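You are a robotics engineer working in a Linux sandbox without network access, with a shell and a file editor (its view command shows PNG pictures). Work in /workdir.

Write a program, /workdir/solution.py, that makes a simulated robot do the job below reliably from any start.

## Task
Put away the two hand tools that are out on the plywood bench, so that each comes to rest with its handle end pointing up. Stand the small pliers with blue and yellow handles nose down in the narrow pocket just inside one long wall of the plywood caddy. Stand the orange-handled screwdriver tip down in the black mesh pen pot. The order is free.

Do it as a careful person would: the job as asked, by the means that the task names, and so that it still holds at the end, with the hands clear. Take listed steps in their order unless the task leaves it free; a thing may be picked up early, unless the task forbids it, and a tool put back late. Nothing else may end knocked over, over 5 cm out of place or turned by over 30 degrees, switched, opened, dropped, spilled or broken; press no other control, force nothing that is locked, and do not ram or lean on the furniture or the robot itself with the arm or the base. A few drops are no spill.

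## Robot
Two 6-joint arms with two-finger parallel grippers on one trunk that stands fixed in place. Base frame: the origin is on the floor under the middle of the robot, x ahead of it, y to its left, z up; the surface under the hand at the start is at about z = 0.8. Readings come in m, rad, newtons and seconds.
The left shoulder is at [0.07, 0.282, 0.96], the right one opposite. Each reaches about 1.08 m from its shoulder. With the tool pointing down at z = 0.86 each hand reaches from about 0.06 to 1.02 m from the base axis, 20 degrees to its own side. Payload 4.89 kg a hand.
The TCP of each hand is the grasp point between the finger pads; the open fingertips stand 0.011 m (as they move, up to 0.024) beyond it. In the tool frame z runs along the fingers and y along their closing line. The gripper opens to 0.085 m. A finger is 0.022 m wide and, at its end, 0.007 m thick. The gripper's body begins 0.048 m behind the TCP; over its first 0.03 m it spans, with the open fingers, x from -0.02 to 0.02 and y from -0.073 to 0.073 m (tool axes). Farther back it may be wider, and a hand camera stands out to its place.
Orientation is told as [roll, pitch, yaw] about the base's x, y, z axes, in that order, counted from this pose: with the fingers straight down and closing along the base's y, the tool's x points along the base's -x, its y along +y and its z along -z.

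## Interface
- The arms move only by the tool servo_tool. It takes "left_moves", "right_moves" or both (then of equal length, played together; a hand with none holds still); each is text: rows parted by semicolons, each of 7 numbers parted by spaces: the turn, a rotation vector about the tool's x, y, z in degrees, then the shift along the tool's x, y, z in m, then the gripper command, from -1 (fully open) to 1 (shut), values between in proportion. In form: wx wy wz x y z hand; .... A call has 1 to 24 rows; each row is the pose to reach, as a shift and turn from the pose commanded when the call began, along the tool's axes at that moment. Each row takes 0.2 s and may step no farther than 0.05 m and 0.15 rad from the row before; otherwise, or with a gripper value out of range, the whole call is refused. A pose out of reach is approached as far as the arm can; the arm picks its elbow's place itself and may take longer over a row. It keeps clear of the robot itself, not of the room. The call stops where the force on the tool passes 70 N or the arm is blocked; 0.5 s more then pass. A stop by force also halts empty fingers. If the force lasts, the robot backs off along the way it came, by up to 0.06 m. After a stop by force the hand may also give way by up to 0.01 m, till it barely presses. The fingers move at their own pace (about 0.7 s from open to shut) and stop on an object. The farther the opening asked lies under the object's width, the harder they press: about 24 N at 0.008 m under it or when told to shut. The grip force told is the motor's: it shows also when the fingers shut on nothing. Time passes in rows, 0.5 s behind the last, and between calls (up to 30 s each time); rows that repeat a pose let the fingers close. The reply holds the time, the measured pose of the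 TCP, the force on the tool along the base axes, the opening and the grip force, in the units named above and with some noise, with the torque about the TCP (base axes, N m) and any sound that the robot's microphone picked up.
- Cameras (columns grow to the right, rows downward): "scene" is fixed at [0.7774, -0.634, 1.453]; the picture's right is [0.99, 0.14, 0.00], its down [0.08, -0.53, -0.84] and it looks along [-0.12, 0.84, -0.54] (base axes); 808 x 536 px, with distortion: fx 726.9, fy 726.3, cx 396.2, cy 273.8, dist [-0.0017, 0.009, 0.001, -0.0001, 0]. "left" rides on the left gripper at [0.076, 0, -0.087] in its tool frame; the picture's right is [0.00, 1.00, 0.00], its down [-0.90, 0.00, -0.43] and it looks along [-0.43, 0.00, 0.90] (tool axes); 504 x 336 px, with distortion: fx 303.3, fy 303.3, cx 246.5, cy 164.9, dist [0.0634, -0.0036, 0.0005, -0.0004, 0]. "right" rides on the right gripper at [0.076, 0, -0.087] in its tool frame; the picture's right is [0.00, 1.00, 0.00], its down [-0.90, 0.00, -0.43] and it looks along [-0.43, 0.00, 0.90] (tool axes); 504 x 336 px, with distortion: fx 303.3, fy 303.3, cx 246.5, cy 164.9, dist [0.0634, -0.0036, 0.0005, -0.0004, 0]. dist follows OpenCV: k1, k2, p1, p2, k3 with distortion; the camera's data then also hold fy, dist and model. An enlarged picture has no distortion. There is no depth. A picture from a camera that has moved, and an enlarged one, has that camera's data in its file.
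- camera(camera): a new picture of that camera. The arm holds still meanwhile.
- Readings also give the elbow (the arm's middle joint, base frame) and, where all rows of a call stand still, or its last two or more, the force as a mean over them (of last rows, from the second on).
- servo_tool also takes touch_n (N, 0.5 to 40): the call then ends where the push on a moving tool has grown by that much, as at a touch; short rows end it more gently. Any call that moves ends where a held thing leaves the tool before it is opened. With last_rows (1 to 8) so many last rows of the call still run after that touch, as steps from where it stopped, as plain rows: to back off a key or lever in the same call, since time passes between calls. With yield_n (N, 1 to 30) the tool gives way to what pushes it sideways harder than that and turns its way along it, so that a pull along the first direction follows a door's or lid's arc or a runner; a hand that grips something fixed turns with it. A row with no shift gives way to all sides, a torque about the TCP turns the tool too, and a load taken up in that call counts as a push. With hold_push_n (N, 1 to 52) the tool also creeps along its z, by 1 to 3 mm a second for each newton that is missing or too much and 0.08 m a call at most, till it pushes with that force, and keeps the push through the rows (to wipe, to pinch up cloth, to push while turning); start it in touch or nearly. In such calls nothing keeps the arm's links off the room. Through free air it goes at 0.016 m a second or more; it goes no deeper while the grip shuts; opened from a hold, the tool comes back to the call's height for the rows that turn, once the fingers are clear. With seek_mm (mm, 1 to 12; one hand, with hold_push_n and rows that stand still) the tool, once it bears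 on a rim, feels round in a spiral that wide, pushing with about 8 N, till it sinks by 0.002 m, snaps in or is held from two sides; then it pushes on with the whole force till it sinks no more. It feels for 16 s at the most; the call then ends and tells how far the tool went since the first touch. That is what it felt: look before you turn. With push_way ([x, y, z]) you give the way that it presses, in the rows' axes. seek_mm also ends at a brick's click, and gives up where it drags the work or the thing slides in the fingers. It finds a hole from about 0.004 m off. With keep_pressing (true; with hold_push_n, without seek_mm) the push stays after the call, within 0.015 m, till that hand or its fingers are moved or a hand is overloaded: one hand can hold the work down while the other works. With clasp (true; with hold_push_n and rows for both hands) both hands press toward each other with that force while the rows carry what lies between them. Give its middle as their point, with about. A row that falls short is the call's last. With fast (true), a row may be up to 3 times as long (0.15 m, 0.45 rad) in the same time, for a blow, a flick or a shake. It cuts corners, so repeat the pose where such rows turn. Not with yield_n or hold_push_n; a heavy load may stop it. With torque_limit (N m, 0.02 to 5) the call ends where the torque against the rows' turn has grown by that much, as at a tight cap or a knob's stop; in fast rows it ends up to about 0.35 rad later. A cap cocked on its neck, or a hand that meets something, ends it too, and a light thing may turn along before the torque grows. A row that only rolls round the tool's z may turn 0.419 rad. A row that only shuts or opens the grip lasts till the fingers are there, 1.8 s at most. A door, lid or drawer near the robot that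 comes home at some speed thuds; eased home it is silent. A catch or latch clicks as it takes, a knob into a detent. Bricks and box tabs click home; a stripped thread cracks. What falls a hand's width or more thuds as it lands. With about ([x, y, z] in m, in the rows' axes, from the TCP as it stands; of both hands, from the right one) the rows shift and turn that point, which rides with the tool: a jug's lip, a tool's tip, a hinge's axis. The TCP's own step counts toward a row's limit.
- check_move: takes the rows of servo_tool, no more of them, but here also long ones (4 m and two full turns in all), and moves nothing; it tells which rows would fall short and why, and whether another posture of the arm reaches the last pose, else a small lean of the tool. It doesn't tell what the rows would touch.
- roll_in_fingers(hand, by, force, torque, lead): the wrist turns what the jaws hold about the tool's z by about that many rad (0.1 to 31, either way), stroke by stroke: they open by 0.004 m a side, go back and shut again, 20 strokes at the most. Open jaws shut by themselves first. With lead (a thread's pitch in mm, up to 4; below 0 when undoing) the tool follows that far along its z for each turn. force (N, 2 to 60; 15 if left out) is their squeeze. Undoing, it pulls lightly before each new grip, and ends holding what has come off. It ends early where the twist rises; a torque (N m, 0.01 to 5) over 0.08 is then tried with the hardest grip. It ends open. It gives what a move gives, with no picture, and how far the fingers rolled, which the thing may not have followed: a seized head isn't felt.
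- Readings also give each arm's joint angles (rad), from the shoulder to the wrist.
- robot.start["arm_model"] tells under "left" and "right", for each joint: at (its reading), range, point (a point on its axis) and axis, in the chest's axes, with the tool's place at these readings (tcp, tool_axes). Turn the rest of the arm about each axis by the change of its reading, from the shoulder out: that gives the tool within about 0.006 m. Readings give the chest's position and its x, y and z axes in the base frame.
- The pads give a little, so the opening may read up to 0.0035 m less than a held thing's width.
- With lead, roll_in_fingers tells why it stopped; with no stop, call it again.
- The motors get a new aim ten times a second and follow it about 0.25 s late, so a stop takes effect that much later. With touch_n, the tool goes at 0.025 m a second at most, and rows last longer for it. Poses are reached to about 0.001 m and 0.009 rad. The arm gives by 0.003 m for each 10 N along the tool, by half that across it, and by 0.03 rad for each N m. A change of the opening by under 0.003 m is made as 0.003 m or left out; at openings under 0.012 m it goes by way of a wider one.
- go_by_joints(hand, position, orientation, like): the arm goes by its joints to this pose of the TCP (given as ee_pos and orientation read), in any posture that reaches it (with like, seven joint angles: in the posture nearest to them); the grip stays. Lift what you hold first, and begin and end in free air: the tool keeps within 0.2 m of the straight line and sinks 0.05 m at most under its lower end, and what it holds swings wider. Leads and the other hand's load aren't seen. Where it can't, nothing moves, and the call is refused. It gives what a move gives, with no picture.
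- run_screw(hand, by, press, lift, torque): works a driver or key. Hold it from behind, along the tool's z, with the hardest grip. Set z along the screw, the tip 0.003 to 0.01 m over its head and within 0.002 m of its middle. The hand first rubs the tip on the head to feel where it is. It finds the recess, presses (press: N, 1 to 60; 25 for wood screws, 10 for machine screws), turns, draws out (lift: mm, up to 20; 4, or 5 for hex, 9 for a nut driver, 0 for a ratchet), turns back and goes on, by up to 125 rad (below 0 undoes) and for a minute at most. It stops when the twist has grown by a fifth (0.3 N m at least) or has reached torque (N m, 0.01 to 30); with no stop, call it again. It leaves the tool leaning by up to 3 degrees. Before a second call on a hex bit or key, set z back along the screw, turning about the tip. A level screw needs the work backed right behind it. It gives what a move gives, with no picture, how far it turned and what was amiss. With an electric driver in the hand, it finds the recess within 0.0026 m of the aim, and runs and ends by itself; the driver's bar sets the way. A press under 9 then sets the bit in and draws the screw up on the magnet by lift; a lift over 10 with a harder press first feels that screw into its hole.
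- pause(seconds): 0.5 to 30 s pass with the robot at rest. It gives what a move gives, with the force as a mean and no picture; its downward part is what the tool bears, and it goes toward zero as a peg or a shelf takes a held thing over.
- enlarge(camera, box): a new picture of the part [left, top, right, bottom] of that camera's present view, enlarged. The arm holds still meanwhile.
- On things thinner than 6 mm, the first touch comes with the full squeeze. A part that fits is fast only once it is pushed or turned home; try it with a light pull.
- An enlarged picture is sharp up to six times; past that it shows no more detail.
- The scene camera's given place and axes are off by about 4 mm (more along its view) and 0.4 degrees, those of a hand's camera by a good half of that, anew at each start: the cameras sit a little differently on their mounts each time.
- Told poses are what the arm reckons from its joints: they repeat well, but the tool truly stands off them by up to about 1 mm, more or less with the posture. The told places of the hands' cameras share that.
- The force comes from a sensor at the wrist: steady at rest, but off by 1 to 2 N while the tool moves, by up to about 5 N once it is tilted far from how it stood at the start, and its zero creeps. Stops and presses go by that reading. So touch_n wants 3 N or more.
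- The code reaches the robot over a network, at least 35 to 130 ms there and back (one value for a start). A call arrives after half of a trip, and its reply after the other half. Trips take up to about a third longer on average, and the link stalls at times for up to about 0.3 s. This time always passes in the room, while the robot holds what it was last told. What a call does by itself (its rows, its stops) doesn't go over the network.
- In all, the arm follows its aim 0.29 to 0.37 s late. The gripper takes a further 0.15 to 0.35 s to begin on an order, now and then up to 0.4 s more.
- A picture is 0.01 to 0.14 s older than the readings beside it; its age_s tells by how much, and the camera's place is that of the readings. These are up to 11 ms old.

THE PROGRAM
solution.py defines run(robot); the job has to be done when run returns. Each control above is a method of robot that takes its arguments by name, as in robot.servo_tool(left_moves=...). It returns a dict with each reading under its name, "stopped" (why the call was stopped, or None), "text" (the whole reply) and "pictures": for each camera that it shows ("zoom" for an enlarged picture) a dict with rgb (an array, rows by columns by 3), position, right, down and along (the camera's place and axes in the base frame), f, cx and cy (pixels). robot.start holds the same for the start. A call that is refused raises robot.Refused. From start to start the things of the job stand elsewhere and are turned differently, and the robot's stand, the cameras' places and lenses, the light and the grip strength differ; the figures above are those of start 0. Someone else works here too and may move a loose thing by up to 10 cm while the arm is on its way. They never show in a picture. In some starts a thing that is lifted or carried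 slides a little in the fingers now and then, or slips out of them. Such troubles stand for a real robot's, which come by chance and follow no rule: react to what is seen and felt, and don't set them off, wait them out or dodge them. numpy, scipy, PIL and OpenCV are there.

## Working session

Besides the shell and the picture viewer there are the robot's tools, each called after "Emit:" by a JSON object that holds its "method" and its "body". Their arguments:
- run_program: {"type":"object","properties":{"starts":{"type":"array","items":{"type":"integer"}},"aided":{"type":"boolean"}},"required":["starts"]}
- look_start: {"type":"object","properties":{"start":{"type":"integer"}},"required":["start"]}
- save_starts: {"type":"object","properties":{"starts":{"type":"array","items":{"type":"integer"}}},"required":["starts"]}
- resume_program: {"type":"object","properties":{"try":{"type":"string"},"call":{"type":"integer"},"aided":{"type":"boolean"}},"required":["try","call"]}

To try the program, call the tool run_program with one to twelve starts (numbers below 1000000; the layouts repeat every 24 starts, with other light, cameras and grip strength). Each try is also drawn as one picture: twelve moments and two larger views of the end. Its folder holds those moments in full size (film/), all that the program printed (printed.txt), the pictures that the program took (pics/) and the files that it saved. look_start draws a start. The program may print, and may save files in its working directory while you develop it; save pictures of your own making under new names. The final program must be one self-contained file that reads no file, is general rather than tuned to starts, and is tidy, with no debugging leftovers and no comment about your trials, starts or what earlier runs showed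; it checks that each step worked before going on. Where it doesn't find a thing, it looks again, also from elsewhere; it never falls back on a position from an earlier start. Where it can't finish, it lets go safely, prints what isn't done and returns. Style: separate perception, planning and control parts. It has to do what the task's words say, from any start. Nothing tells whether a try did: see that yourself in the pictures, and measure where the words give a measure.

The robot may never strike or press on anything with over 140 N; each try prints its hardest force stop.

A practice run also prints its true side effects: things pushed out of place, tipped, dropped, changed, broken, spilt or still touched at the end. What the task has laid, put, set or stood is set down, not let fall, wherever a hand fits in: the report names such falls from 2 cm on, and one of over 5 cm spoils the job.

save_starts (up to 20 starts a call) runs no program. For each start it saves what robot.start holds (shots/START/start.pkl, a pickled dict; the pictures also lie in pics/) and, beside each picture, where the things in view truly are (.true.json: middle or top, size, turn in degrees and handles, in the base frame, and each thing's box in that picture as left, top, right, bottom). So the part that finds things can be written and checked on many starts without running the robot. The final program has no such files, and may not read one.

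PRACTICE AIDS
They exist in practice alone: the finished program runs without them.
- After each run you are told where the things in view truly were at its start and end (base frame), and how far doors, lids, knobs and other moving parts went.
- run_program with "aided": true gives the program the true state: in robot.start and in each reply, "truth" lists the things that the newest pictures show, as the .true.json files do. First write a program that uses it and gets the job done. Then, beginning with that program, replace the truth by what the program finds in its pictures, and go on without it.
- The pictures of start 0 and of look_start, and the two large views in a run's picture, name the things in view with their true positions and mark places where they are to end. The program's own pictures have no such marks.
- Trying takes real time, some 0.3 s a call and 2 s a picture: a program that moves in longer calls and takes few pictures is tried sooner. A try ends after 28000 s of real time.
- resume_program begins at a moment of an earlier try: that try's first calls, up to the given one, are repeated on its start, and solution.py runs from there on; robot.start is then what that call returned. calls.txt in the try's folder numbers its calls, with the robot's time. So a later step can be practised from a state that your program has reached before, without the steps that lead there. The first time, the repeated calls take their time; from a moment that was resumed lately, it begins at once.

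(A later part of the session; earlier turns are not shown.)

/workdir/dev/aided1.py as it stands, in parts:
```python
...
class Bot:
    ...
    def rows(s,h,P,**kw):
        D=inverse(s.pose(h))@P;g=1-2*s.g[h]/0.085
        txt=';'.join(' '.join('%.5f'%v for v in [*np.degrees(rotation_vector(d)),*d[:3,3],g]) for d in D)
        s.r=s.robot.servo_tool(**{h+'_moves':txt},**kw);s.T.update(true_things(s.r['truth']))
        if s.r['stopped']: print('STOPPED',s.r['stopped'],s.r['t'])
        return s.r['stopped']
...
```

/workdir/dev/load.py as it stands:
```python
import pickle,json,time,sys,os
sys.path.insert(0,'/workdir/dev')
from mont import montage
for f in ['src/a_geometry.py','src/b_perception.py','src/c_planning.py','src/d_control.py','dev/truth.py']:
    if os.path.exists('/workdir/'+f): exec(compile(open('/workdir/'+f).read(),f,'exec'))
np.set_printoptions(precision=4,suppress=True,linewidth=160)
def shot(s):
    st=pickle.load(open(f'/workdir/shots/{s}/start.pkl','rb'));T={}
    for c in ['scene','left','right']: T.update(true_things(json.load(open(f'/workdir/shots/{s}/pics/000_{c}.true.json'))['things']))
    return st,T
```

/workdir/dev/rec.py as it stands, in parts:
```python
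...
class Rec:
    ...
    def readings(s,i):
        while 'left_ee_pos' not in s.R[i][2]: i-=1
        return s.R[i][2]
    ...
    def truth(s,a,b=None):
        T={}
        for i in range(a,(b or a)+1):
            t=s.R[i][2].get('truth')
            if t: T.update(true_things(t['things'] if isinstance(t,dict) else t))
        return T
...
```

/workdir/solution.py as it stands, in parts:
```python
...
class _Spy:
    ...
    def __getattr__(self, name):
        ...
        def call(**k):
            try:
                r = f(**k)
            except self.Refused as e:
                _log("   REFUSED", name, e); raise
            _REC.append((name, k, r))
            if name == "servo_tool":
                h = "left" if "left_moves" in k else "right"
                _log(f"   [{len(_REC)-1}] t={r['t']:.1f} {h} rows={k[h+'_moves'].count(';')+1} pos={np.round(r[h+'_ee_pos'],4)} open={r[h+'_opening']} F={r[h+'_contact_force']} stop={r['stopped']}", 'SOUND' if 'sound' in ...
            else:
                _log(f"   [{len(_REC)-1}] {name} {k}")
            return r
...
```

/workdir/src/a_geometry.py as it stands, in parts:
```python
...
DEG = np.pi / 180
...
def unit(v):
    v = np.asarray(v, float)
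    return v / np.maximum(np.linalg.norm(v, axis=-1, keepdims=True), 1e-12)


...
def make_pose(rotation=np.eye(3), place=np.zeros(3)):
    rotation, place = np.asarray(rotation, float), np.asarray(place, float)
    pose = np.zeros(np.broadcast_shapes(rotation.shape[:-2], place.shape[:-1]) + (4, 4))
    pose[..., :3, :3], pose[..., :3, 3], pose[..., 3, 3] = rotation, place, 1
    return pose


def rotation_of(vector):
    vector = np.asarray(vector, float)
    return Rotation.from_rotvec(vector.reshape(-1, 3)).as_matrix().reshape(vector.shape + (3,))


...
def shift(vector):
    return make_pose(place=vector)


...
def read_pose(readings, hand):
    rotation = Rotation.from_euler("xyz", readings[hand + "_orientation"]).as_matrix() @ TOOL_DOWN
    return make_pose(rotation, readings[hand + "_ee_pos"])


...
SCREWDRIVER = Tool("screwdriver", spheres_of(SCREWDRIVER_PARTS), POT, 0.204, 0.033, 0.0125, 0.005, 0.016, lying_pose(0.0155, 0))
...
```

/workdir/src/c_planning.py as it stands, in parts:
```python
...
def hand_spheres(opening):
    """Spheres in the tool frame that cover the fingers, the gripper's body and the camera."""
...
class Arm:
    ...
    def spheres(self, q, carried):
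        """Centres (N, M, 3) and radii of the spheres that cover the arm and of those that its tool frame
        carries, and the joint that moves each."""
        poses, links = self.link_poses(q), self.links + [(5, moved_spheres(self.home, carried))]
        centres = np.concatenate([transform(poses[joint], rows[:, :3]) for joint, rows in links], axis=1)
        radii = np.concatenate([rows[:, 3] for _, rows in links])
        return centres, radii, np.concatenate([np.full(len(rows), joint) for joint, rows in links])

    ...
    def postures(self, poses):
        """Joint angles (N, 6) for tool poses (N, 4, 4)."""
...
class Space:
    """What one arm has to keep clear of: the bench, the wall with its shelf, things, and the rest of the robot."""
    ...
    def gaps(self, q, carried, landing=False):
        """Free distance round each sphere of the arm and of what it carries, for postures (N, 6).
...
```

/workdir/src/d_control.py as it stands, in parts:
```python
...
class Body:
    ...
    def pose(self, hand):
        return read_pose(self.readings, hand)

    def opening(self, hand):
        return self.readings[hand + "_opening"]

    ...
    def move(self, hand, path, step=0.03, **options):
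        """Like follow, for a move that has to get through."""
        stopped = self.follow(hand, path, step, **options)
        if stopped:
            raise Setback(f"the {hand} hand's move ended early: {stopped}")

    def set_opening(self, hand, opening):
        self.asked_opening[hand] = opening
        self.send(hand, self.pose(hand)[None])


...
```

View /workdir/runs/010_start25/film.png

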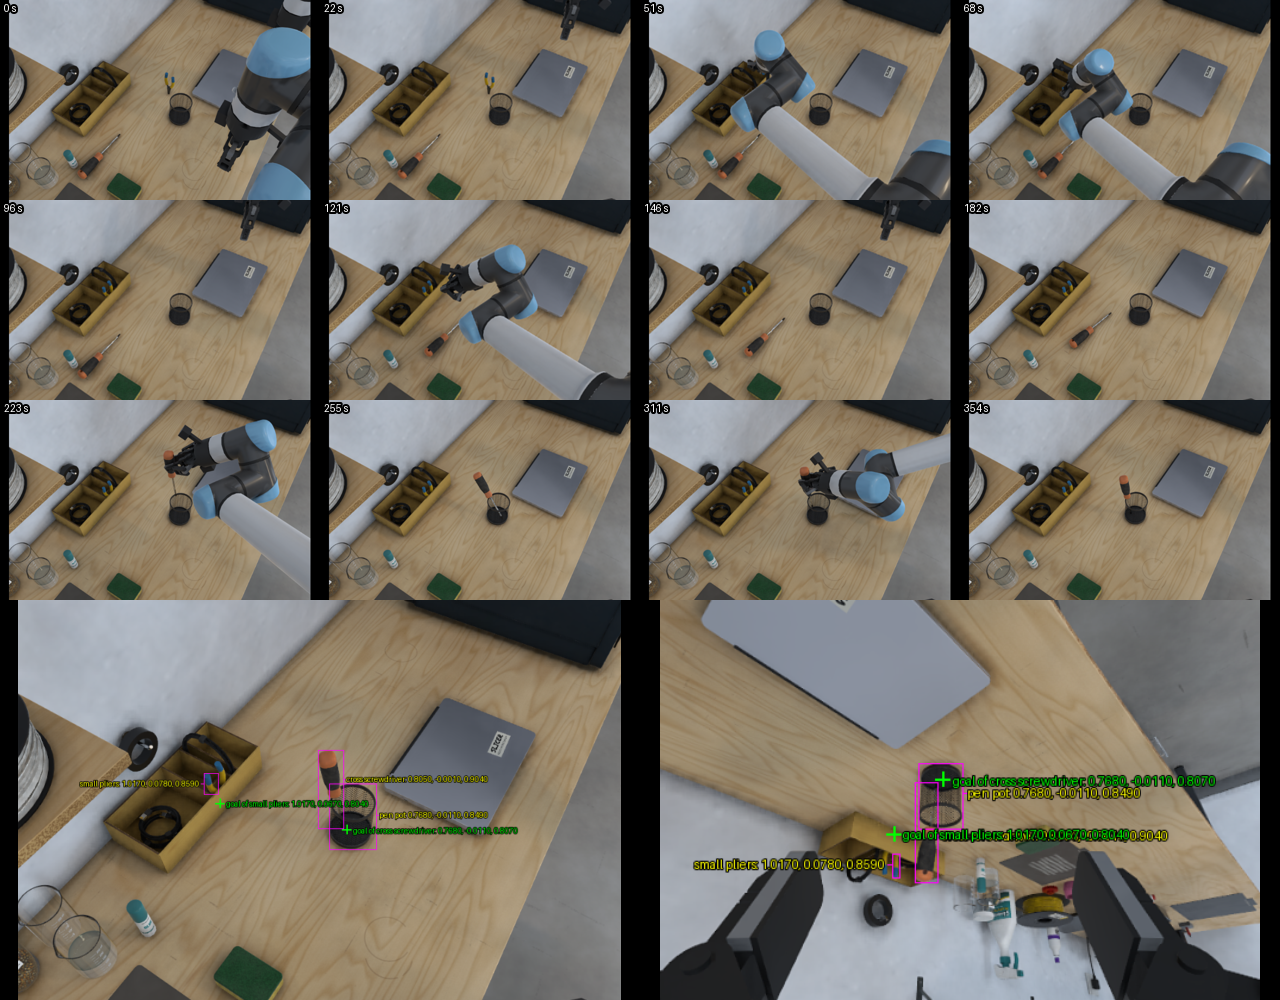

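```bash
cd /workdir && cat > dev/lg.sh <<'E'
#!/bin/bash
# log without the survey moves and camera lines
awk '/^survey/{s=1;print;next} /^[a-z]/{s=0} {if(!(s && /^   \[/) && !/camera \{/ && !/find_on_bench (pliers|screw)/ && !/^(lift|carry|choose_pick|insert) /)print}' /workdir/runs/$1/log.txt | sed -e 's/stopped in row/row/; s/ (left hand)//; s/ (right hand)//; s/the force on the tool changed by as much as was asked.*/TOUCH/; s/; the commanded.*//; s/stop=None//; s/  */ /g; s/ (0\.[0-9]s)//' | cut -c1-${2:-170}
E
chmod +x dev/lg.sh; dev/lg.sh 010_start28
```

```text
survey []
 find_on_bench caddy: sup=0.65 ext=12.97 [0.916 0.0149 0.8 ] z[0. 0. 1.] y[-0.002 1. -0. ] (1.3s)
 find_tool screwdriver: sup=0.81 ext=2.46 [0.8341 0.1328 0.8155] z[-0.136 -0.991 0. ] y[ 0.991 -0.136 -0. ] (1.1s)
 find_tool pliers: sup=0.70 ext=1.10 [0.4663 0.0649 0.8 ] z[-0. -0. 1.] y[-0.904 0.428 -0. ] (2.2s)
 find_on_bench pen pot: sup=0.73 ext=2.75 [ 0.7271 -0.1157 0.8 ] z[-0. 0. 1.] y[ 0.131 0.991 -0. ]
 pick right cost=2.85 pen=0.00 open=0.073 grip=[-0.0084 0. 0.1033] z[ 0.669 0. -0.743] y[ 0. -1. 0.] (1.0s)
take ['pliers']
 [12] t=26.9 right rows=1 pos=[ 0.4344 -0.341 1.2122] open=0.0732 F=[-0.1, 0.1, 0.2] 
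 [13] t=32.0 right rows=22 pos=[0.4845 0.1054 0.9434] open=0.0732 F=[-0.5, 0.2, -1.3] 
 find_again pliers: sup=0.76 ext=0.25 [0.4655 0.0666 0.8 ] z[-0. -0. 1.] y[ 0.891 -0.455 0. ]
 [15] t=33.4 right rows=3 pos=[0.4862 0.1068 0.9449] open=0.0732 F=[-0.6, -0.3, -1.4] 
 [16] t=37.4 right rows=16 pos=[0.4689 0.0741 0.9026] open=0.0732 F=[-0.5, 0.1, -0.8] 
 [17] t=39.5 right rows=1 pos=[0.4689 0.0741 0.9028] open=0.048 F=[-0.7, 0.1, -0.9] 
 [18] t=41.4 right rows=6 pos=[0.469 0.0741 0.9331] open=0.048 F=[0.0, -0.2, -2.1] 
 find_in_hand pliers: sup=0.83 ext=0.22 [0.4659 0.0657 0.8317] z[0.017 0.012 1. ] y[ 0.89 -0.455 -0.01 ]
 route clear=True gap=0.013 q0=[ 0.76 0.87 0.85 1.02 1.8 -0.26] q1=[ 0.42 0.98 0.83 2.46 1.89 -2.87]
 [20] t=46.8 right rows=22 pos=[0.9092 0.0176 0.9799] open=0.048 F=[0.3, 0.3, 0.0] 
 carried to 0
 find_in_hand pliers: sup=0.85 ext=0.22 [0.9165 0.0094 0.879 ] z[0.018 0.099 0.995] y[-0.009 0.995 -0.098]
 find_pocket : sup=0.87 ext=0.99 [0.9217 0.0198 0.8005] z[-0. -0. 1.] y[0. 1. 0.]
 [22] t=48.5 right rows=4 pos=[0.9123 0.0237 0.9815] open=0.048 F=[0.5, 0.4, -0.8] 
 find_in_hand pliers: sup=0.87 ext=0.22 [0.9215 0.0173 0.881 ] z[-0.001 0.084 0.997] y[-0.01 0.996 -0.084]
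 find_pocket : sup=0.83 ext=1.10 [0.9219 0.0199 0.8007] z[-0. -0.001 1. ] y[-0. 1. 0.001]
 [24] t=52.1 right rows=14 pos=[0.9127 0.0239 0.9231] open=0.048 F=[0.9, 0.6, -0.1] 
 find_in_hand pliers: sup=0.88 ext=0.21 [0.9222 0.0157 0.822 ] z[-0.001 0.096 0.995] y[ 0.005 0.995 -0.096]
 find_pocket : sup=0.86 ext=1.09 [0.9214 0.0195 0.8005] z[-0. -0.001 1. ] y[0.001 1. 0.001]
 [26] t=55.8 right rows=19 pos=[0.9118 0.023 0.907 ] open=0.048 F=[0.8, 0.1, 2.1] stop=row 15: TOUCH
release ['right']
 [27] t=57.1 right rows=1 pos=[0.9117 0.0234 0.9072] open=0.0564 F=[0.7, 1.7, 1.6] 
 [28] t=59.4 right rows=8 pos=[0.8853 0.0251 0.9493] open=0.0564 F=[0.5, 0.4, 0.5] 
survey []
 find_on_bench caddy: sup=0.59 ext=13.07 [0.9151 0.0119 0.8 ] z[ 0. -0. 1.] y[-0.006 1. 0. ] (1.4s)
 find_tool screwdriver: sup=0.81 ext=2.45 [0.8344 0.133 0.8155] z[-0.137 -0.991 0. ] y[ 0.991 -0.137 -0. ] (1.0s)
 find_tool pliers: sup=0.75 ext=0.95 [0.9169 0.0199 0.8 ] z[0. 0. 1.] y[-0.001 1. -0. ] (1.1s)
 find_on_bench pen pot: sup=0.72 ext=2.71 [ 0.7272 -0.1157 0.8 ] z[-0. 0. 1.] y[ 0.141 0.99 -0. ]
 pick right cost=2.26 pen=0.97 open=0.058 grip=[-0.0115 0. 0.156 ] z[ 0.996 0. -0.087] y[ 0. -1. 0.] (1.8s)
take ['screwdriver']
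 [41] t=89.2 right rows=1 pos=[ 0.4342 -0.3387 1.2114] open=0.0584 F=[0.1, 0.4, 0.3] 
 [42] t=94.7 right rows=24 pos=[ 0.8102 -0.0416 0.9049] open=0.0584 F=[-0.3, 0.1, -0.3] 
 [43] t=96.0 right rows=3 pos=[ 0.8125 -0.0239 0.8824] open=0.0584 F=[-0.2, 0.1, -0.4] 
 find_again screwdriver: sup=0.91 ext=0.51 [0.8421 0.1318 0.8155] z[-0.165 -0.986 0. ] y[ 0.986 -0.165 -0. ]
 [45] t=97.4 right rows=3 pos=[ 0.8158 -0.0244 0.8814] open=0.0584 F=[-0.7, 0.3, 0.0] 
 [46] t=101.3 right rows=16 pos=[ 0.8163 -0.0222 0.8271] open=0.0584 F=[0.2, 0.2, 0.5] 
 [47] t=102.9 right rows=1 pos=[ 0.8162 -0.0222 0.8272] open=0.0332 F=[0.0, 0.1, 0.5] 
 [48] t=104.8 right rows=6 pos=[ 0.816 -0.0221 0.857 ] open=0.0332 F=[-0.4, -0.3, -1.6] 
 find_in_hand screwdriver: sup=0.80 ext=0.40 [0.8403 0.1322 0.8397] z[-0.145 -0.989 0.03 ] y[ 0.989 -0.144 0.039]
 route clear=True gap=0.026 q0=[ 0.3 0.98 0.85 1.87 1.49 -1.1 ] q1=[0.03 0.99 0.47 0.39 0.72 0.4 ]
 [50] t=110.6 right rows=24 pos=[ 0.7024 -0.0855 1.0752] open=0.0332 F=[-2.3, -0.9, 0.4] 
 carried to 26
 find_in_hand screwdriver: sup=0.74 ext=1.10 [ 0.716 -0.1027 0.9182] z[-0.134 0.155 0.979] y[-0.69 -0.723 0.02 ]
 find_again pen pot: None
 find_on_bench pen pot: None
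 SETBACK in insert: the pen pot is not in sight
recover []
 [54] t=112.6 left rows=1 pos=[0.4348 0.3392 1.2131] open=0.0852 F=[-0.3, 0.0, -0.2] 
 [55] t=113.5 right rows=1 pos=[ 0.7023 -0.0855 1.0752] open=0.0332 F=[-2.6, -0.9, 0.1] 
 [56] t=115.4 right rows=6 pos=[ 0.7 -0.0829 1.105 ] open=0.0332 F=[-2.4, -0.8, 0.0] 
lay_down ['right']
 route clear=True gap=0.030 q0=[0.03 1.01 0.34 0.29 0.72 0.4 ] q1=[0.84 0.68 1.4 2.15 1.72 1.9 ]
 [57] t=120.0 right rows=18 pos=[0.4714 0.1878 0.8683] open=0.0332 F=[0.2, 0.1, -0.9] 
 carried to 6
 [58] t=123.8 right rows=24 pos=[0.4716 0.1879 0.827 ] open=0.0332 F=[0.3, 0.6, -0.2] stop=row 16: TOUCH
release ['right']
 [59] t=125.3 right rows=1 pos=[0.4716 0.1879 0.827 ] open=0.0488 F=[-0.2, 0.1, 0.0] 
 [60] t=127.6 right rows=8 pos=[0.4634 0.1905 0.8761] open=0.0488 F=[-0.3, 0.7, -0.1] 
 [61] t=129.9 right rows=8 pos=[0.4595 0.1906 0.9265] open=0.0488 F=[0.2, 0.4, 0.1] 
survey []
 find_on_bench caddy: sup=0.59 ext=13.08 [0.9155 0.012 0.8 ] z[ 0. -0. 1.] y[-0.009 1. 0. ] (1.4s)
 find_tool screwdriver: sup=0.81 ext=2.03 [0.5516 0.043 0.8155] z[-0.499 0.867 0. ] y[-0.867 -0.499 0. ] (1.1s)
 find_tool pliers: sup=0.73 ext=0.95 [0.9165 0.0205 0.8 ] z[0. 0. 1.] y[-0.002 1. -0. ] (1.1s)
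 find_on_bench pen pot: sup=0.73 ext=2.23 [ 0.8129 -0.1657 0.8 ] z[-0. -0. 1.] y[0.087 0.996 0. ]
 pick right cost=1.04 pen=0.30 open=0.058 grip=[-0.0131 0. 0.1611] z[ 0.906 0. -0.423] y[ 0. -1. 0.] (1.8s)
take ['screwdriver']
 [74] t=159.3 right rows=1 pos=[ 0.4343 -0.3393 1.2114] open=0.058 F=[0.5, 0.0, 0.2] 
 [75] t=164.9 right rows=24 pos=[0.5055 0.1222 0.917 ] open=0.058 F=[0.2, 0.0, 0.1] 
 [76] t=166.6 right rows=5 pos=[0.4652 0.193 0.8829] open=0.058 F=[0.1, -0.4, -0.4] 
 find_again screwdriver: sup=0.78 ext=0.51 [0.5509 0.0539 0.8155] z[-0.513 0.858 0. ] y[-0.858 -0.513 -0. ]
 [78] t=168.0 right rows=3 pos=[0.4621 0.2025 0.882 ] open=0.058 F=[0.4, 0.0, -0.5] 
 [79] t=171.9 right rows=16 pos=[0.4681 0.1918 0.8288] open=0.058 F=[-0.1, 0.3, -0.4] 
 [80] t=173.2 right rows=1 pos=[0.4681 0.1918 0.8288] open=0.0336 F=[-0.1, 0.4, -0.2] 
 [81] t=175.2 right rows=6 pos=[0.4678 0.1926 0.8589] open=0.0336 F=[0.2, 0.5, -1.6] 
 find_in_hand screwdriver: sup=0.77 ext=0.40 [0.5511 0.0535 0.838 ] z[-0.512 0.859 0.029] y[-0.859 -0.511 -0.032]
 route clear=True gap=0.026 q0=[0.93 0.83 1.13 1.79 1.97 2. ] q1=[0.04 0.53 1.47 2.79 1.1 2.72]
 [83] t=180.7 right rows=23 pos=[ 0.843 -0.1448 1.0812] open=0.0336 F=[-0.1, 0.2, 0.2] 
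 carried to 18
 find_in_hand screwdriver: sup=0.68 ext=1.07 [ 0.8308 -0.159 0.918 ] z[0.149 0.14 0.979] y[-0.54 0.841 -0.038] (1.1s)
 find_again pen pot: sup=0.67 ext=1.14 [ 0.8154 -0.1661 0.8 ] z[-0. -0. 1.] y[0.195 0.981 0. ]
 [87] t=186.5 right rows=18 pos=[ 0.8475 -0.1447 1.0096] open=0.0336 F=[0.3, 0.4, 0.7] 
 find_in_hand screwdriver: sup=0.75 ext=1.02 [ 0.8279 -0.1566 0.8456] z[0.188 0.126 0.974] y[-0.483 0.875 -0.02 ]
 find_again pen pot: sup=0.60 ext=0.71 [ 0.8165 -0.1669 0.8 ] z[-0. -0. 1.] y[0.331 0.944 0. ]
 [91] t=192.5 right rows=24 pos=[ 0.8494 -0.1455 0.9874] open=0.0336 F=[-0.7, -1.1, 1.5] 
 [92] t=196.2 right rows=24 pos=[ 0.8498 -0.1456 0.9706] open=0.0336 F=[-0.2, 0.1, 2.5] stop=row 15: TOUCH
release ['right']
 [93] t=197.5 right rows=1 pos=[ 0.8498 -0.1456 0.9706] open=0.0496 F=[-0.5, 0.1, 1.8] 
 [94] t=199.8 right rows=8 pos=[ 0.8249 -0.176 1.0013] open=0.0496 F=[0.3, 0.2, 1.0] 
survey []
 find_on_bench caddy: sup=0.55 ext=13.08 [0.9155 0.0119 0.8 ] z[0. 0. 1.] y[-0.008 1. -0. ] (1.3s)
 find_tool screwdriver: sup=0.65 ext=2.11 [ 0.8304 -0.1578 0.8008] z[0.18 0.125 0.976] y[-0.192 0.977 -0.09 ] (2.2s)
 find_tool pliers: sup=0.76 ext=0.94 [0.9168 0.0202 0.8 ] z[0. 0. 1.] y[-0.006 1. -0. ] (1.3s)
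 find_on_bench pen pot: sup=0.72 ext=1.86 [ 0.8177 -0.1614 0.8 ] z[-0. -0. 1.] y[0.072 0.997 0. ]
```

```bash
cd /workdir && dev/lg.sh 010_start25 | sed -n '/take ..screw/,$p' | tail -72
```

```text
 [70] t=165.6 left rows=1 pos=[0.8792 0.2247 0.8292] open=0.0334 F=[-2.2, 1.7, 1.2] 
 [71] t=167.6 left rows=6 pos=[0.8795 0.2245 0.8588] open=0.0334 F=[-1.9, 1.7, 0.0] 
 find_in_hand screwdriver: sup=0.82 ext=0.41 [0.8612 0.0641 0.8396] z[0.112 0.993 0.039] y[-0.992 0.114 -0.059]
 route clear=True gap=0.026 q0=[-0.05 0.97 0.89 1.78 1.15 -1.77] q1=[ 0.51 0.65 1.28 2.73 2.01 -2.79]
 [73] t=169.7 left rows=18 pos=[0.8774 0.1344 0.9104] open=0.0 F=[-0.4, 1.6, -0.5] stop=row 5: the held thing left the tool
 SETBACK in carry: the left hand's move ended early: row 5: the held thing left the tool
 SETBACK in insert: the left hand's move ended early: row 5: the held thing left the tool
recover []
 [74] t=170.7 left rows=1 pos=[0.8774 0.1343 0.9105] open=0.0 F=[-0.5, 1.7, -0.1] 
 [75] t=173.2 left rows=8 pos=[0.8735 0.1383 0.96 ] open=0.0 F=[-1.2, 1.7, -0.7] 
 [76] t=174.2 right rows=1 pos=[ 0.4352 -0.3398 1.2124] open=0.0851 F=[-1.0, -0.9, 1.1] 
survey []
 find_on_bench caddy: sup=0.51 ext=10.64 [1.0136 0.0641 0.8 ] z[-0. 0. 1.] y[ 0.001 1. -0. ] (1.2s)
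 find_tool screwdriver: sup=0.84 ext=2.21 [0.8438 0.0271 0.8155] z[0.231 0.973 0. ] y[-0.973 0.231 -0. ] (1.0s)
 find_tool pliers: sup=0.73 ext=0.86 [1.0175 0.0705 0.8 ] z[0. 0. 1.] y[-0.019 1. -0. ] (1.2s)
 find_on_bench pen pot: sup=0.76 ext=2.73 [ 0.7492 -0.0172 0.8 ] z[-0. 0. 1.] y[ 0.042 0.999 -0. ]
 pick left cost=1.15 pen=0.30 open=0.058 grip=[-0.0131 0. 0.1611] z[ 0.906 0. -0.423] y[ 0. -1. 0.] (1.2s)
take ['screwdriver']
 [88] t=202.7 left rows=1 pos=[0.4343 0.339 1.2116] open=0.0585 F=[-2.9, 2.3, 0.4] 
 [89] t=208.3 left rows=24 pos=[0.8841 0.1939 0.8845] open=0.0585 F=[-2.4, 1.1, 1.5] 
 find_again screwdriver: sup=0.88 ext=0.49 [0.8509 0.0307 0.8155] z[0.205 0.979 0. ] y[-0.979 0.205 0. ]
 [91] t=210.0 left rows=3 pos=[0.8866 0.2002 0.8826] open=0.0585 F=[-2.3, 1.2, 1.5] 
 [92] t=214.0 left rows=16 pos=[0.884 0.1889 0.8284] open=0.0585 F=[-2.0, 1.8, 1.7] 
 [93] t=215.7 left rows=1 pos=[0.8841 0.189 0.8286] open=0.0331 F=[-1.7, 1.8, 1.6] 
 [94] t=217.7 left rows=6 pos=[0.8842 0.1887 0.8586] open=0.0331 F=[-1.8, 1.5, 0.0] 
 find_in_hand screwdriver: sup=0.84 ext=0.40 [0.8521 0.0309 0.8404] z[0.195 0.98 0.036] y[-0.98 0.194 0.039]
 route clear=True gap=0.026 q0=[-0. 1.03 0.78 1.71 1.15 -1.8 ] q1=[ 0.51 0.66 1.26 2.68 2.08 -2.67]
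 [96] t=222.3 left rows=17 pos=[ 0.7899 -0.0101 1.0792] open=0.0327 F=[-0.4, 1.5, -2.7] 
 carried to 16
 find_in_hand screwdriver: sup=0.63 ext=1.08 [ 0.7692 -0.0193 0.9184] z[0.184 0.056 0.981] y[ 0.022 0.998 -0.061] (1.2s)
 find_again pen pot: sup=0.71 ext=1.14 [ 0.7504 -0.017 0.8 ] z[-0. 0. 1.] y[ 0.075 0.997 -0. ]
 [100] t=229.1 left rows=21 pos=[ 0.7936 -0.0079 1.0065] open=0.0327 F=[0.1, 0.1, -2.1] 
 find_in_hand screwdriver: sup=0.65 ext=1.05 [ 0.7685 -0.0164 0.8454] z[0.211 0.062 0.975] y[ 0.001 0.998 -0.064] (1.0s)
 find_again pen pot: sup=0.73 ext=1.00 [ 0.7511 -0.0168 0.8 ] z[-0. 0. 1.] y[ 0.108 0.994 -0. ]
 [104] t=236.5 left rows=24 pos=[ 0.7945 -0.0089 0.9926] open=0.0327 F=[2.0, -1.2, -2.4] 
 [105] t=241.3 left rows=24 pos=[ 0.7944 -0.0094 0.9664] open=0.0327 F=[1.7, -1.5, -0.8] stop=row 21: TOUCH
release ['left']
 [106] t=243.0 left rows=1 pos=[ 0.7945 -0.0093 0.9664] open=0.0498 F=[1.4, -1.2, -1.8] 
 [107] t=245.4 left rows=8 pos=[ 0.7647 -0.0353 0.9972] open=0.0498 F=[1.6, -1.2, -2.0] 
survey []
 find_on_bench caddy: sup=0.49 ext=10.60 [1.0133 0.0643 0.8 ] z[-0. 0. 1.] y[-0. 1. -0.] (1.2s)
 find_tool screwdriver: sup=0.75 ext=2.60 [ 0.7245 -0.0008 0.8254] z[ 0.682 -0.129 0.72 ] y[-0.353 -0.92 0.168] (1.7s)
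 find_tool pliers: sup=0.74 ext=0.77 [1.0171 0.0713 0.8 ] z[0. 0. 1.] y[ 0.003 -1. 0. ] (1.5s)
 find_on_bench pen pot: sup=0.78 ext=2.24 [ 0.7569 -0.0145 0.8 ] z[-0. 0. 1.] y[-0.171 0.985 -0. ]
 pick right cost=0.83 pen=0.30 open=0.058 grip=[-0.0101 0. 0.1597] z[ 0.906 0. -0.423] y[ 0. -1. 0.] (8.2s)
take ['screwdriver']
 [120] t=283.7 right rows=1 pos=[ 0.4348 -0.3401 1.2119] open=0.0581 F=[-1.2, -0.7, 0.6] 
 [121] t=289.3 right rows=24 pos=[ 0.806 -0.016 0.9987] open=0.0585 F=[-2.3, -1.3, 0.8] 
 find_again screwdriver: sup=0.80 ext=0.47 [0.725 0.0085 0.8297] z[ 0.686 -0.145 0.713] y[0.144 0.988 0.062]
 [123] t=291.0 right rows=3 pos=[ 0.8077 -0.0148 1.0022] open=0.0585 F=[-1.8, -0.7, 0.3] 
 [124] t=295.1 right rows=16 pos=[ 0.8277 -0.0138 0.9504] open=0.0581 F=[-2.2, -1.2, 1.3] 
 [125] t=297.4 right rows=1 pos=[ 0.8277 -0.0138 0.9506] open=0.0338 F=[-2.0, -1.0, 1.3] 
 [126] t=300.7 right rows=12 pos=[ 0.8611 -0.0214 1.0333] open=0.0338 F=[-2.0, -0.8, -0.7] 
 find_in_hand screwdriver: sup=0.76 ext=0.40 [ 0.7565 -0.0044 0.9126] z[ 0.699 -0.086 0.71 ] y[-0.07 0.98 0.188]
 route clear=True gap=0.026 q0=[ 0.34 0.86 0.75 1.95 1.68 -2.67] q1=[ 0.46 0.63 1.35 2.86 1.96 -2.83]
 [128] t=303.6 right rows=8 pos=[ 0.799 -0.0068 1.0787] open=0.0338 F=[-2.7, -2.6, 0.9] 
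 carried to 16
 find_in_hand screwdriver: sup=0.67 ext=1.05 [ 0.7733 -0.0095 0.9197] z[0.207 0.033 0.978] y[-0.391 0.919 0.052] (1.1s)
 find_again pen pot: sup=0.74 ext=1.16 [ 0.758 -0.0108 0.8 ] z[-0. 0. 1.] y[-0.174 0.985 -0. ]
 [132] t=310.4 right rows=21 pos=[ 0.8018 -0.0004 1.0042] open=0.0338 F=[-3.4, -3.1, 1.0] 
 find_in_hand screwdriver: sup=0.65 ext=0.94 [ 0.776 -0.0106 0.8457] z[0.207 0.058 0.977] y[-0.118 0.992 -0.034] (1.0s)
 find_again pen pot: sup=0.73 ext=0.91 [ 0.7581 -0.0109 0.8 ] z[-0. 0. 1.] y[-0.237 0.971 -0. ]
 [136] t=317.7 right rows=24 pos=[ 0.8023 -0.0007 0.9794] open=0.0338 F=[-3.7, -2.6, 0.9] 
 [137] t=321.2 right rows=22 pos=[0.8023 0.0006 0.9638] open=0.0338 F=[-2.8, -2.9, 3.0] stop=row 14: TOUCH
release ['right']
 [138] t=322.8 right rows=1 pos=[0.8023 0.0006 0.9638] open=0.0502 F=[-3.2, -2.8, 2.2] 
 [139] t=325.2 right rows=8 pos=[0.7623 0.0066 0.9925] open=0.0502 F=[-3.0, -3.4, 1.3] 
survey []
 find_on_bench caddy: sup=0.49 ext=10.61 [1.0136 0.0643 0.8 ] z[-0. 0. 1.] y[-0.002 1. -0. ] (1.3s)
 find_tool screwdriver: sup=0.64 ext=2.47 [ 0.7807 -0.0095 0.8021] z[0.19 0.034 0.981] y[-0.427 -0.897 0.114] (1.9s)
 find_tool pliers: sup=0.72 ext=0.84 [1.017 0.0711 0.8 ] z[0. 0. 1.] y[-0.03 1. -0. ] (2.1s)
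 find_on_bench pen pot: sup=0.78 ext=2.28 [ 0.7654 -0.0133 0.8 ] z[-0. 0. 1.] y[-0.093 0.996 -0. ]
```

```bash
cd /workdir && cat > dev/t8.py <<'E'
exec(open('/workdir/dev/rec.py').read())
for name in sys.argv[1:]:
    r=Rec(name);last=None;print(name)
    for i,(n,k,x) in enumerate(r.R):
        if n!='camera': continue
        T=r.truth(i)
        if 'cross screwdriver' in T and 'pen pot' in T:
            t=T['cross screwdriver'];c=np.array(t['centre']);p=np.array(T['pen pot']['centre']);a=unit(np.array(t['handles'][0])-c)
            if np.linalg.norm((c-p)[:2])<0.09 and c[2]>0.85:
                tip=c-0.102*a;o=f"lean {np.degrees(np.arccos(a[2])):.0f} dir {np.degrees(np.arctan2(a[1],a[0])):.0f} tip {((tip-p)[:2]*1000).round()} z {tip[2]:.3f} pot {p}"
                key=(c.round(3).tolist(),p.tolist())
                if key!=last: print('  ',i,o)
                last=key
E
python dev/t8.py $(ls runs | grep ^010)
```

```text
010_start24
   50 lean 15 dir 0 tip [9. 1.] z 0.921 pot [ 0.866 -0.002  0.849]
   54 lean 16 dir 4 tip [12. -3.] z 0.851 pot [ 0.866 -0.002  0.849]
   59 lean 15 dir 25 tip [12.  2.] z 0.923 pot [ 0.866 -0.002  0.849]
   63 lean 14 dir 21 tip [12.  8.] z 0.849 pot [ 0.866 -0.002  0.849]
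   67 lean 15 dir 20 tip [8. 8.] z 0.850 pot [ 0.867 -0.002  0.849]
   77 lean 15 dir 20 tip [1. 6.] z 0.807 pot [0.874 0.001 0.849]
010_start25
   97 lean 5 dir 22 tip [35.  1.] z 0.914 pot [ 0.752 -0.015  0.849]
   101 lean 7 dir 0 tip [32. 12.] z 0.843 pot [ 0.752 -0.015  0.849]
   111 lean 40 dir -16 tip [-25.  22.] z 0.820 pot [ 0.76  -0.012  0.849]
   127 lean 40 dir -11 tip [7. 9.] z 0.904 pot [ 0.76  -0.012  0.849]
   129 lean 7 dir 0 tip [28.  5.] z 0.918 pot [ 0.76  -0.012  0.849]
   133 lean 7 dir 8 tip [31.  6.] z 0.844 pot [ 0.76  -0.012  0.849]
   143 lean 7 dir 0 tip [24. 10.] z 0.803 pot [ 0.768 -0.011  0.849]
010_start28
   84 lean 13 dir 32 tip [7. 5.] z 0.917 pot [ 0.814 -0.162  0.849]
   88 lean 15 dir 28 tip [5. 6.] z 0.847 pot [ 0.814 -0.162  0.849]
   98 lean 14 dir 27 tip [5. 4.] z 0.807 pot [ 0.818 -0.157  0.849]
010_start29
   75 lean 8 dir 0 tip [ 19. -28.] z 0.914 pot [ 0.914 -0.151  0.849]
   79 lean 11 dir 0 tip [ 17. -19.] z 0.918 pot [ 0.914 -0.151  0.849]
   83 lean 12 dir 24 tip [ 20. -23.] z 0.919 pot [ 0.914 -0.151  0.849]
   87 lean 12 dir 9 tip [ 16. -14.] z 0.845 pot [ 0.915 -0.151  0.849]
   97 lean 12 dir 9 tip [  9. -11.] z 0.806 pot [ 0.924 -0.154  0.849]
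010_start35
   51 lean 18 dir -16 tip [9. 1.] z 0.922 pot [ 0.626 -0.003  0.849]
   55 lean 15 dir -16 tip [12. -4.] z 0.850 pot [ 0.626 -0.003  0.849]
   56 lean 15 dir -16 tip [13. -4.] z 0.848 pot [ 0.626 -0.003  0.849]
   65 lean 17 dir -14 tip [ 1. -1.] z 0.807 pot [ 0.633 -0.004  0.849]
010_start39
   113 lean 10 dir -32 tip [ 12. -33.] z 0.919 pot [ 0.829 -0.01   0.849]
   117 lean 13 dir -29 tip [  4. -23.] z 0.921 pot [ 0.829 -0.01   0.849]
   121 lean 13 dir -35 tip [  8. -21.] z 0.848 pot [ 0.829 -0.01   0.849]
   131 lean 12 dir -38 tip [  5. -16.] z 0.804 pot [ 0.833 -0.015  0.849]
010_start43
   50 lean 14 dir 27 tip [12.  2.] z 0.923 pot [0.894 0.15  0.849]
   54 lean 16 dir 23 tip [9. 4.] z 0.852 pot [0.894 0.15  0.849]
   63 lean 15 dir 28 tip [ 6. -2.] z 0.806 pot [0.899 0.153 0.849]
010_start45
   114 lean 15 dir 12 tip [17.  1.] z 0.916 pot [ 0.819 -0.052  0.849]
   118 lean 17 dir 4 tip [10.  7.] z 0.846 pot [ 0.821 -0.052  0.849]
   128 lean 16 dir 11 tip [4. 2.] z 0.807 pot [ 0.829 -0.049  0.849]
```

```bash
cd /workdir && cat > dev/ex3.py <<'E'

def run(robot):
    np.set_printoptions(precision=4, suppress=True)
    try:
        print(robot.start["text"][-300:])
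    except Exception as e: print(e)
    class B(Body):
        def __init__(s, robot):
            s.robot, s.readings = robot, robot.start; s.asked_opening = {"left": 0, "right": 0}
    b = B(robot); hand = "left" if b.opening("left") < 0.04 else "right"
    def show(tag):
        r = robot.camera(camera="scene"); t = r["truth"]; t = t["things"] if isinstance(t, dict) else t
        T = {x["name"]: x for x in t}
        s = T.get("cross screwdriver"); p = T.get("pen pot")
        print(tag, s and (s["centre"], s["handles"]), p and (p["centre"], p.get("tilt")), b.opening(hand), b.readings[hand + "_contact_force"])
        if s and p:
            box = np.array([s["box"], p["box"]]) if "box" in s else None
            if box is not None:
                c = (box[:, :2].min(0) + box[:, 2:].max(0)) / 2
                robot.enlarge(camera="scene", box=[int(c[0] - 110), int(c[1] - 110), int(c[0] + 110), int(c[1] + 110)])
    show("held")
    b.set_opening(hand, 0.049); show("opened")
    b.readings = robot.pause(seconds=2); show("paused")
    for k in range(3):
        b.move(hand, [b.pose(hand) @ shift(-0.017 * Z)], 0.01); show("back")
    b.readings = robot.pause(seconds=10); show("paused")
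E
cat src/a_geometry.py src/b_perception.py src/c_planning.py src/d_control.py dev/ex3.py > solution.py; sed -n 103,108p runs/010_start25/calls.txt | cut -c1-150
```

```text
103 229.8 s camera
104 236.5 s servo_tool
105 241.3 s servo_tool
106 243.0 s servo_tool
107 245.4 s servo_tool
108 251.2 s servo_tool
```

Emit:
{"method": "resume_program", "body": {"try": "010_start25", "call": 105, "aided": true}}

```text
start 25: the program ran to its end; ended at 262 s after 13 calls; force stops 0; side effects: none; picture: runs/011_start25/film.png
truly, at the start (base frame, m): small pliers middle [0.853, -0.092, 0.856], turned -11.0 degrees; front pocket of the caddy top [1.017, 0.068, 0.804], turned -90.0 degrees; cross screwdriver middle [0.904, 0.272, 0.815], turned -93.0 degrees; pen pot middle [0.752, -0.015, 0.849], turned 33.0 degrees; laptop lid middle [0.654, -0.286, 0.813], turned to -0.0 degrees (shut 0.0, open 125.0); laptop middle [0.654, -0.286, 0.805], turned -90.0 degrees; pliers handle middle [0.831, -0.088, 0.872], turned to 0.0 degrees (shut 0.0, open 28.0); sponge middle [0.76, 0.33, 0.816]
truly, at the end (base frame, m): small pliers middle [1.017, 0.078, 0.859], turned 90.0 degrees; front pocket of the caddy top [1.017, 0.067, 0.804], turned -90.0 degrees; cross screwdriver middle [0.796, 0.0, 0.904], turned 170.0 degrees; pen pot middle [0.76, -0.012, 0.849], turned 34.0 degrees; pliers handle middle [1.017, 0.058, 0.877], turned to 0.0 degrees (shut 0.0, open 28.0); laptop lid middle [0.654, -0.286, 0.813], turned to -0.0 degrees (shut 0.0, open 125.0); laptop middle [0.654, -0.286, 0.805], turned -90.0 degrees; coiled usb lead middle [1.074, 0.031, 0.867], turned 1.0 degrees; plywood caddy middle [1.074, 0.099, 0.833], turned -90.0 degrees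; roll of black tape middle [1.128, 0.135, 0.961], turned -90.0 degrees; sponge middle [0.76, 0.33, 0.816]; short coiled lead middle [1.077, 0.181, 0.826], turned -20.0 degrees; short coiled lead middle [1.073, 0.187, 0.811], turned -90.0 degrees
truly, parts that move: laptop lid turns from 0 (shut) to 125 (open) degrees: -0 at the start, -0 to -0 on the way, -0 at the end; pliers handle turns from 0 (shut) to 28 (open) degrees: 0 at the start, 0 to 0 on the way, 0 at the end
ut the tool's z of: [0.873, -5.061]
chest position: [0.0, -0.0001, 0.9599]
chest axes: [[1.0, 0.0, 0.0], [0.0, 1.0, 0.0], [0.0, 0.0, 1.0]]
stopped in row 21 (left hand): the force on the tool changed by as much as was asked; the commanded pose now lies on the row's line, as far along as the tool got
held ([0.796, 0.0, 0.904], [[0.804, -0.002, 0.96]]) ([0.76, -0.012, 0.849], 0) 0.0327 [1.7, -1.5, -0.8]
opened ([0.796, 0.0, 0.904], [[0.804, -0.002, 0.96]]) ([0.76, -0.012, 0.849], 0) 0.0498 [1.7, -1.3, -1.4]
paused ([0.796, 0.0, 0.904], [[0.804, -0.002, 0.96]]) ([0.76, -0.012, 0.849], 0) 0.0498 [1.6, -1.5, -1.5]
back ([0.796, 0.0, 0.904], [[0.804, -0.002, 0.96]]) ([0.76, -0.012, 0.849], 0) 0.0498 [2.2, -1.3, -2.5]
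back ([0.796, 0.0, 0.904], [[0.804, -0.002, 0.96]]) ([0.76, -0.012, 0.849], 0) 0.0498 [2.3, -1.0, -2.6]
back ([0.796, 0.0, 0.904], [[0.804, -0.002, 0.96]]) ([0.76, -0.012, 0.849], 0) 0.0498 [2.1, -0.9, -1.9]
paused ([0.796, 0.0, 0.904], [[0.804, -0.002, 0.96]]) ([0.76, -0.012, 0.849], 0) 0.0498 [2.1, -1.1, -1.8]
```

```bash
cd /workdir && python - <<'E'
exec(open('/workdir/dev/rec.py').read())
r=Rec('010_start25')
for i in (106,107,108,109): print(i,r.R[i][0],list(r.R[i][1])[:1],r.readings(i)['left_ee_pos'],r.readings(i)['text'][-120:].replace('\n','|'))
P0=read_pose(r.readings(107),'left');rows=np.array([[float(v) for v in x.split()] for x in r.R[108][1]['left_moves'].split(';')])
path=P0@make_pose(rotation_of(rows[:,:3]*DEG),rows[:,3:6])
ax=unit([0.211,0.062,0.975]);tip=np.array([0.7745,-0.008,0.806]);S=np.c_[tip+SCREWDRIVER.spheres[:,2:3]*ax,SCREWDRIVER.spheres[:,3]]
sp=Space(r.arms['left'],[S],shift(2*X));sp.FAR=0.1
print(path[:6,:3,3]);print(sp.gaps(r.arms['left'].postures(np.concatenate([P0[None],path])),hand_spheres(0.05)).min(axis=1))
for i in range(108,120):
    if r.R[i][0]=='camera':
        T=r.truth(i);print(i,r.R[i][1],T.get('cross screwdriver',{}).get('centre'))
E
python - <<'E'
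s=open('/workdir/dev/ex3.py').read();i=s.index('    show("held")')
open('/workdir/dev/ex4.py','w').write(s[:i]+'''    show("now")
    for k in range(6):
        b.readings = robot.pause(seconds=5); show("paused")
''')
E
cat src/a_geometry.py src/b_perception.py src/c_planning.py src/d_control.py dev/ex4.py > solution.py
```

```text
106 servo_tool ['left_moves'] [0.7945, -0.0093, 0.9664] : [0.873, -5.061]|chest position: [0.0, -0.0001, 0.9599]|chest axes: [[1.0, 0.0, 0.0], [0.0, 1.0, 0.0], [0.0, 0.0, 1.0]]
107 servo_tool ['left_moves'] [0.7647, -0.0353, 0.9972] : [0.873, -5.061]|chest position: [0.0, -0.0001, 0.9599]|chest axes: [[1.0, 0.0, 0.0], [0.0, 1.0, 0.0], [0.0, 0.0, 1.0]]
108 servo_tool ['left_moves'] [0.4711, 0.3466, 1.2158] : [1.571, -4.363]|chest position: [0.0, -0.0001, 0.9599]|chest axes: [[1.0, 0.0, 0.0], [0.0, 1.0, 0.0], [0.0, 0.0, 1.0]]
109 servo_tool ['left_moves'] [0.4346, 0.3406, 1.2113] : [1.745, -4.363]|chest position: [0.0, -0.0001, 0.9599]|chest axes: [[1.0, 0.0, 0.0], [0.0, 1.0, 0.0], [0.0, 0.0, 1.0]]
[[ 0.764  -0.0261  1.0254]
 [ 0.7615 -0.0167  1.0537]
 [ 0.7575 -0.0074  1.0817]
 [ 0.7518  0.0017  1.1096]
 [ 0.7518  0.0271  1.1231]
 [ 0.7509  0.0546  1.1348]]
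[0.0231 0.0267 0.0306 0.0344 0.0384 0.0411 0.0437 0.0463 0.049  0.052  0.0552 0.0585 0.062  0.0655 0.0693 0.0731 0.0771 0.0812 0.0829 0.0829 0.0829 0.0829
 0.0829 0.0829 0.0829]
111 {'camera': 'left'} [0.798, -0.008, 0.899]
112 {'camera': 'right'} [0.798, -0.008, 0.899]
113 {'camera': 'scene'} [0.798, -0.008, 0.899]
116 {'camera': 'left'} [0.798, -0.008, 0.899]
117 {'camera': 'right'} [0.798, -0.008, 0.899]
```

Emit:
{"method": "resume_program", "body": {"try": "010_start25", "call": 107, "aided": true}}

```text
start 25: the program ran to its end; ended at 280 s after 13 calls; force stops 0; side effects: none; picture: runs/012_start25/film.png
truly, at the start (base frame, m): small pliers middle [0.853, -0.092, 0.856], turned -11.0 degrees; front pocket of the caddy top [1.017, 0.068, 0.804], turned -90.0 degrees; cross screwdriver middle [0.904, 0.272, 0.815], turned -93.0 degrees; pen pot middle [0.752, -0.015, 0.849], turned 33.0 degrees; laptop lid middle [0.654, -0.286, 0.813], turned to -0.0 degrees (shut 0.0, open 125.0); laptop middle [0.654, -0.286, 0.805], turned -90.0 degrees; pliers handle middle [0.831, -0.088, 0.872], turned to 0.0 degrees (shut 0.0, open 28.0); sponge middle [0.76, 0.33, 0.816]
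truly, at the end (base frame, m): small pliers middle [1.017, 0.078, 0.859], turned 90.0 degrees; front pocket of the caddy top [1.017, 0.067, 0.804], turned -90.0 degrees; cross screwdriver middle [0.798, -0.008, 0.899], turned 165.0 degrees; pen pot middle [0.76, -0.012, 0.849], turned 34.0 degrees; pliers handle middle [1.017, 0.058, 0.877], turned to 0.0 degrees (shut 0.0, open 28.0); laptop lid middle [0.654, -0.286, 0.813], turned to -0.0 degrees (shut 0.0, open 125.0); laptop middle [0.654, -0.286, 0.805], turned -90.0 degrees; coiled usb lead middle [1.074, 0.031, 0.867], turned 1.0 degrees; plywood caddy middle [1.074, 0.099, 0.833], turned -90.0 degrees; roll of black tape middle [1.128, 0.135, 0.961], turned -90.0 degrees; sponge middle [0.76, 0.33, 0.816]; short coiled lead middle [1.077, 0.181, 0.826], turned -20.0 degrees; short coiled lead middle [1.073, 0.187, 0.811], turned -90.0 degrees
truly, parts that move: laptop lid turns from 0 (shut) to 125 (open) degrees: -0 at the start, -0 to -0 on the way, -0 at the end; pliers handle turns from 0 (shut) to 28 (open) degrees: 0 at the start, 0 to 0 on the way, 0 at the end
0851
right_grip_force: 0.1
right_joint angles: [-0.503, -0.548, 0.0, 1.901, 1.492, 1.07, -1.29]
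right_elbow: [-0.131, -0.307, 1.3231]
left joints allow a turn about the tool's z of: [0.873, -5.061]
chest position: [0.0, -0.0001, 0.9599]
chest axes: [[1.0, 0.0, 0.0], [0.0, 1.0, 0.0], [0.0, 0.0, 1.0]]
now ([0.798, -0.008, 0.899], [[0.833, -0.018, 0.943]]) ([0.76, -0.012, 0.849], 0) 0.0851 [-1.3, -0.7, 0.4]
paused ([0.798, -0.008, 0.899], [[0.833, -0.018, 0.943]]) ([0.76, -0.012, 0.849], 0) 0.0851 [-1.2, -0.6, 0.6]
paused ([0.798, -0.008, 0.899], [[0.833, -0.018, 0.943]]) ([0.76, -0.012, 0.849], 0) 0.0851 [-1.1, -0.7, 0.6]
paused ([0.798, -0.008, 0.899], [[0.833, -0.018, 0.943]]) ([0.76, -0.012, 0.849], 0) 0.0851 [-1.2, -0.6, 0.1]
paused ([0.798, -0.008, 0.899], [[0.833, -0.018, 0.943]]) ([0.76, -0.012, 0.849], 0) 0.0851 [-1.2, -0.7, 0.4]
paused ([0.798, -0.008, 0.899], [[0.833, -0.018, 0.943]]) ([0.76, -0.012, 0.849], 0) 0.0851 [-1.1, -0.9, 0.2]
paused ([0.798, -0.008, 0.899], [[0.833, -0.018, 0.943]]) ([0.76, -0.012, 0.849], 0) 0.0851 [-1.3, -0.9, 0.5]
```

```bash
cd /workdir && python - <<'E'
s=open('/workdir/dev/ex3.py').read();i=s.index('    show("held")')
s=s[:i].replace('hand = "left" if b.opening("left") < 0.04 else "right"','hand = "left"; b.asked_opening[hand] = 0.049').replace('        print(robot.start["text"][-300:])','        pass')
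open('/workdir/dev/ex4.py','w').write(s+'''    show("now"); robot.camera(camera="left")
    b.move(hand, [b.pose(hand) @ shift(-0.05 * Z)], 0.01); show("back")
''')
E
cat src/a_geometry.py src/b_perception.py src/c_planning.py src/d_control.py dev/ex4.py > solution.py; python - <<'E'
exec(open('/workdir/dev/rec.py').read())
r=Rec('010_start25')
for i in (105,106,107): print(r.R[i][1]['left_moves'][-330:],'\n',r.R[i][2]['left_orientation'],r.R[i][2]['left_torque'],r.R[i][2]['left_grip_force'])
E
```

```text
.02217 0.00404 0.01718 1.00000;-0.09929 -0.07133 -0.40388 -0.02332 0.00423 0.01809 1.00000;-0.09929 -0.07133 -0.40388 -0.02447 0.00442 0.01900 1.00000;-0.09929 -0.07133 -0.40388 -0.02563 0.00461 0.01992 1.00000;-0.09929 -0.07133 -0.40388 -0.02563 0.00461 0.01992 1.00000;-0.09929 -0.07133 -0.40388 -0.02563 0.00461 0.01992 1.00000 
 [-0.192, 0.892, -2.683] [0.29, 0.04, 0.22] 40.2
0.00000 -0.00000 0.00000 0.00000 -0.00000 -0.00000 -0.15294 
 [-0.192, 0.89, -2.683] [0.26, 0.02, 0.18] 0.1
-0.00000 -0.02500 -0.15294;0.00000 -0.00000 -0.00000 0.00000 -0.00000 -0.03333 -0.15294;0.00000 -0.00000 -0.00000 0.00000 0.00000 -0.04167 -0.15294;0.00000 -0.00000 -0.00000 0.00000 -0.00000 -0.05000 -0.15294;0.00000 -0.00000 -0.00000 0.00000 -0.00000 -0.05000 -0.15294;0.00000 -0.00000 -0.00000 0.00000 -0.00000 -0.05000 -0.15294 
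 [-0.192, 0.892, -2.674] [0.29, 0.03, 0.2] 0.1
```

Emit:
{"method": "resume_program", "body": {"try": "010_start25", "call": 106, "aided": true}}

```text
start 25: the program ran to its end; ended at 246 s after 4 calls; force stops 0; side effects: none; picture: runs/013_start25/film.png
truly, at the start (base frame, m): small pliers middle [0.853, -0.092, 0.856], turned -11.0 degrees; front pocket of the caddy top [1.017, 0.068, 0.804], turned -90.0 degrees; cross screwdriver middle [0.904, 0.272, 0.815], turned -93.0 degrees; pen pot middle [0.752, -0.015, 0.849], turned 33.0 degrees; laptop lid middle [0.654, -0.286, 0.813], turned to -0.0 degrees (shut 0.0, open 125.0); laptop middle [0.654, -0.286, 0.805], turned -90.0 degrees; pliers handle middle [0.831, -0.088, 0.872], turned to 0.0 degrees (shut 0.0, open 28.0); sponge middle [0.76, 0.33, 0.816]
truly, at the end (base frame, m): small pliers middle [1.017, 0.078, 0.859], turned 90.0 degrees; front pocket of the caddy top [1.017, 0.067, 0.804], turned -90.0 degrees; cross screwdriver middle [0.799, -0.009, 0.903], turned 152.0 degrees; pen pot middle [0.76, -0.012, 0.849], turned 34.0 degrees; pliers handle middle [1.017, 0.058, 0.877], turned to 0.0 degrees (shut 0.0, open 28.0); laptop lid middle [0.654, -0.286, 0.813], turned to -0.0 degrees (shut 0.0, open 125.0); laptop middle [0.654, -0.286, 0.805], turned -90.0 degrees; coiled usb lead middle [1.074, 0.031, 0.867], turned 1.0 degrees; plywood caddy middle [1.074, 0.099, 0.833], turned -90.0 degrees; roll of black tape middle [1.128, 0.135, 0.961], turned -90.0 degrees; sponge middle [0.76, 0.33, 0.816]; short coiled lead middle [1.077, 0.181, 0.826], turned -20.0 degrees; short coiled lead middle [1.073, 0.187, 0.811], turned -90.0 degrees
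truly, parts that move: laptop lid turns from 0 (shut) to 125 (open) degrees: -0 at the start, -0 to -0 on the way, -0 at the end; pliers handle turns from 0 (shut) to 28 (open) degrees: 0 at the start, 0 to 0 on the way, 0 at the end
now ([0.798, -0.005, 0.904], [[0.807, -0.01, 0.959]]) ([0.76, -0.012, 0.849], 0) 0.0498 [1.4, -1.2, -1.8]
back ([0.799, -0.009, 0.903], [[0.808, -0.014, 0.958]]) ([0.76, -0.012, 0.849], 0) 0.0498 [1.8, -1.3, -2.2]
```

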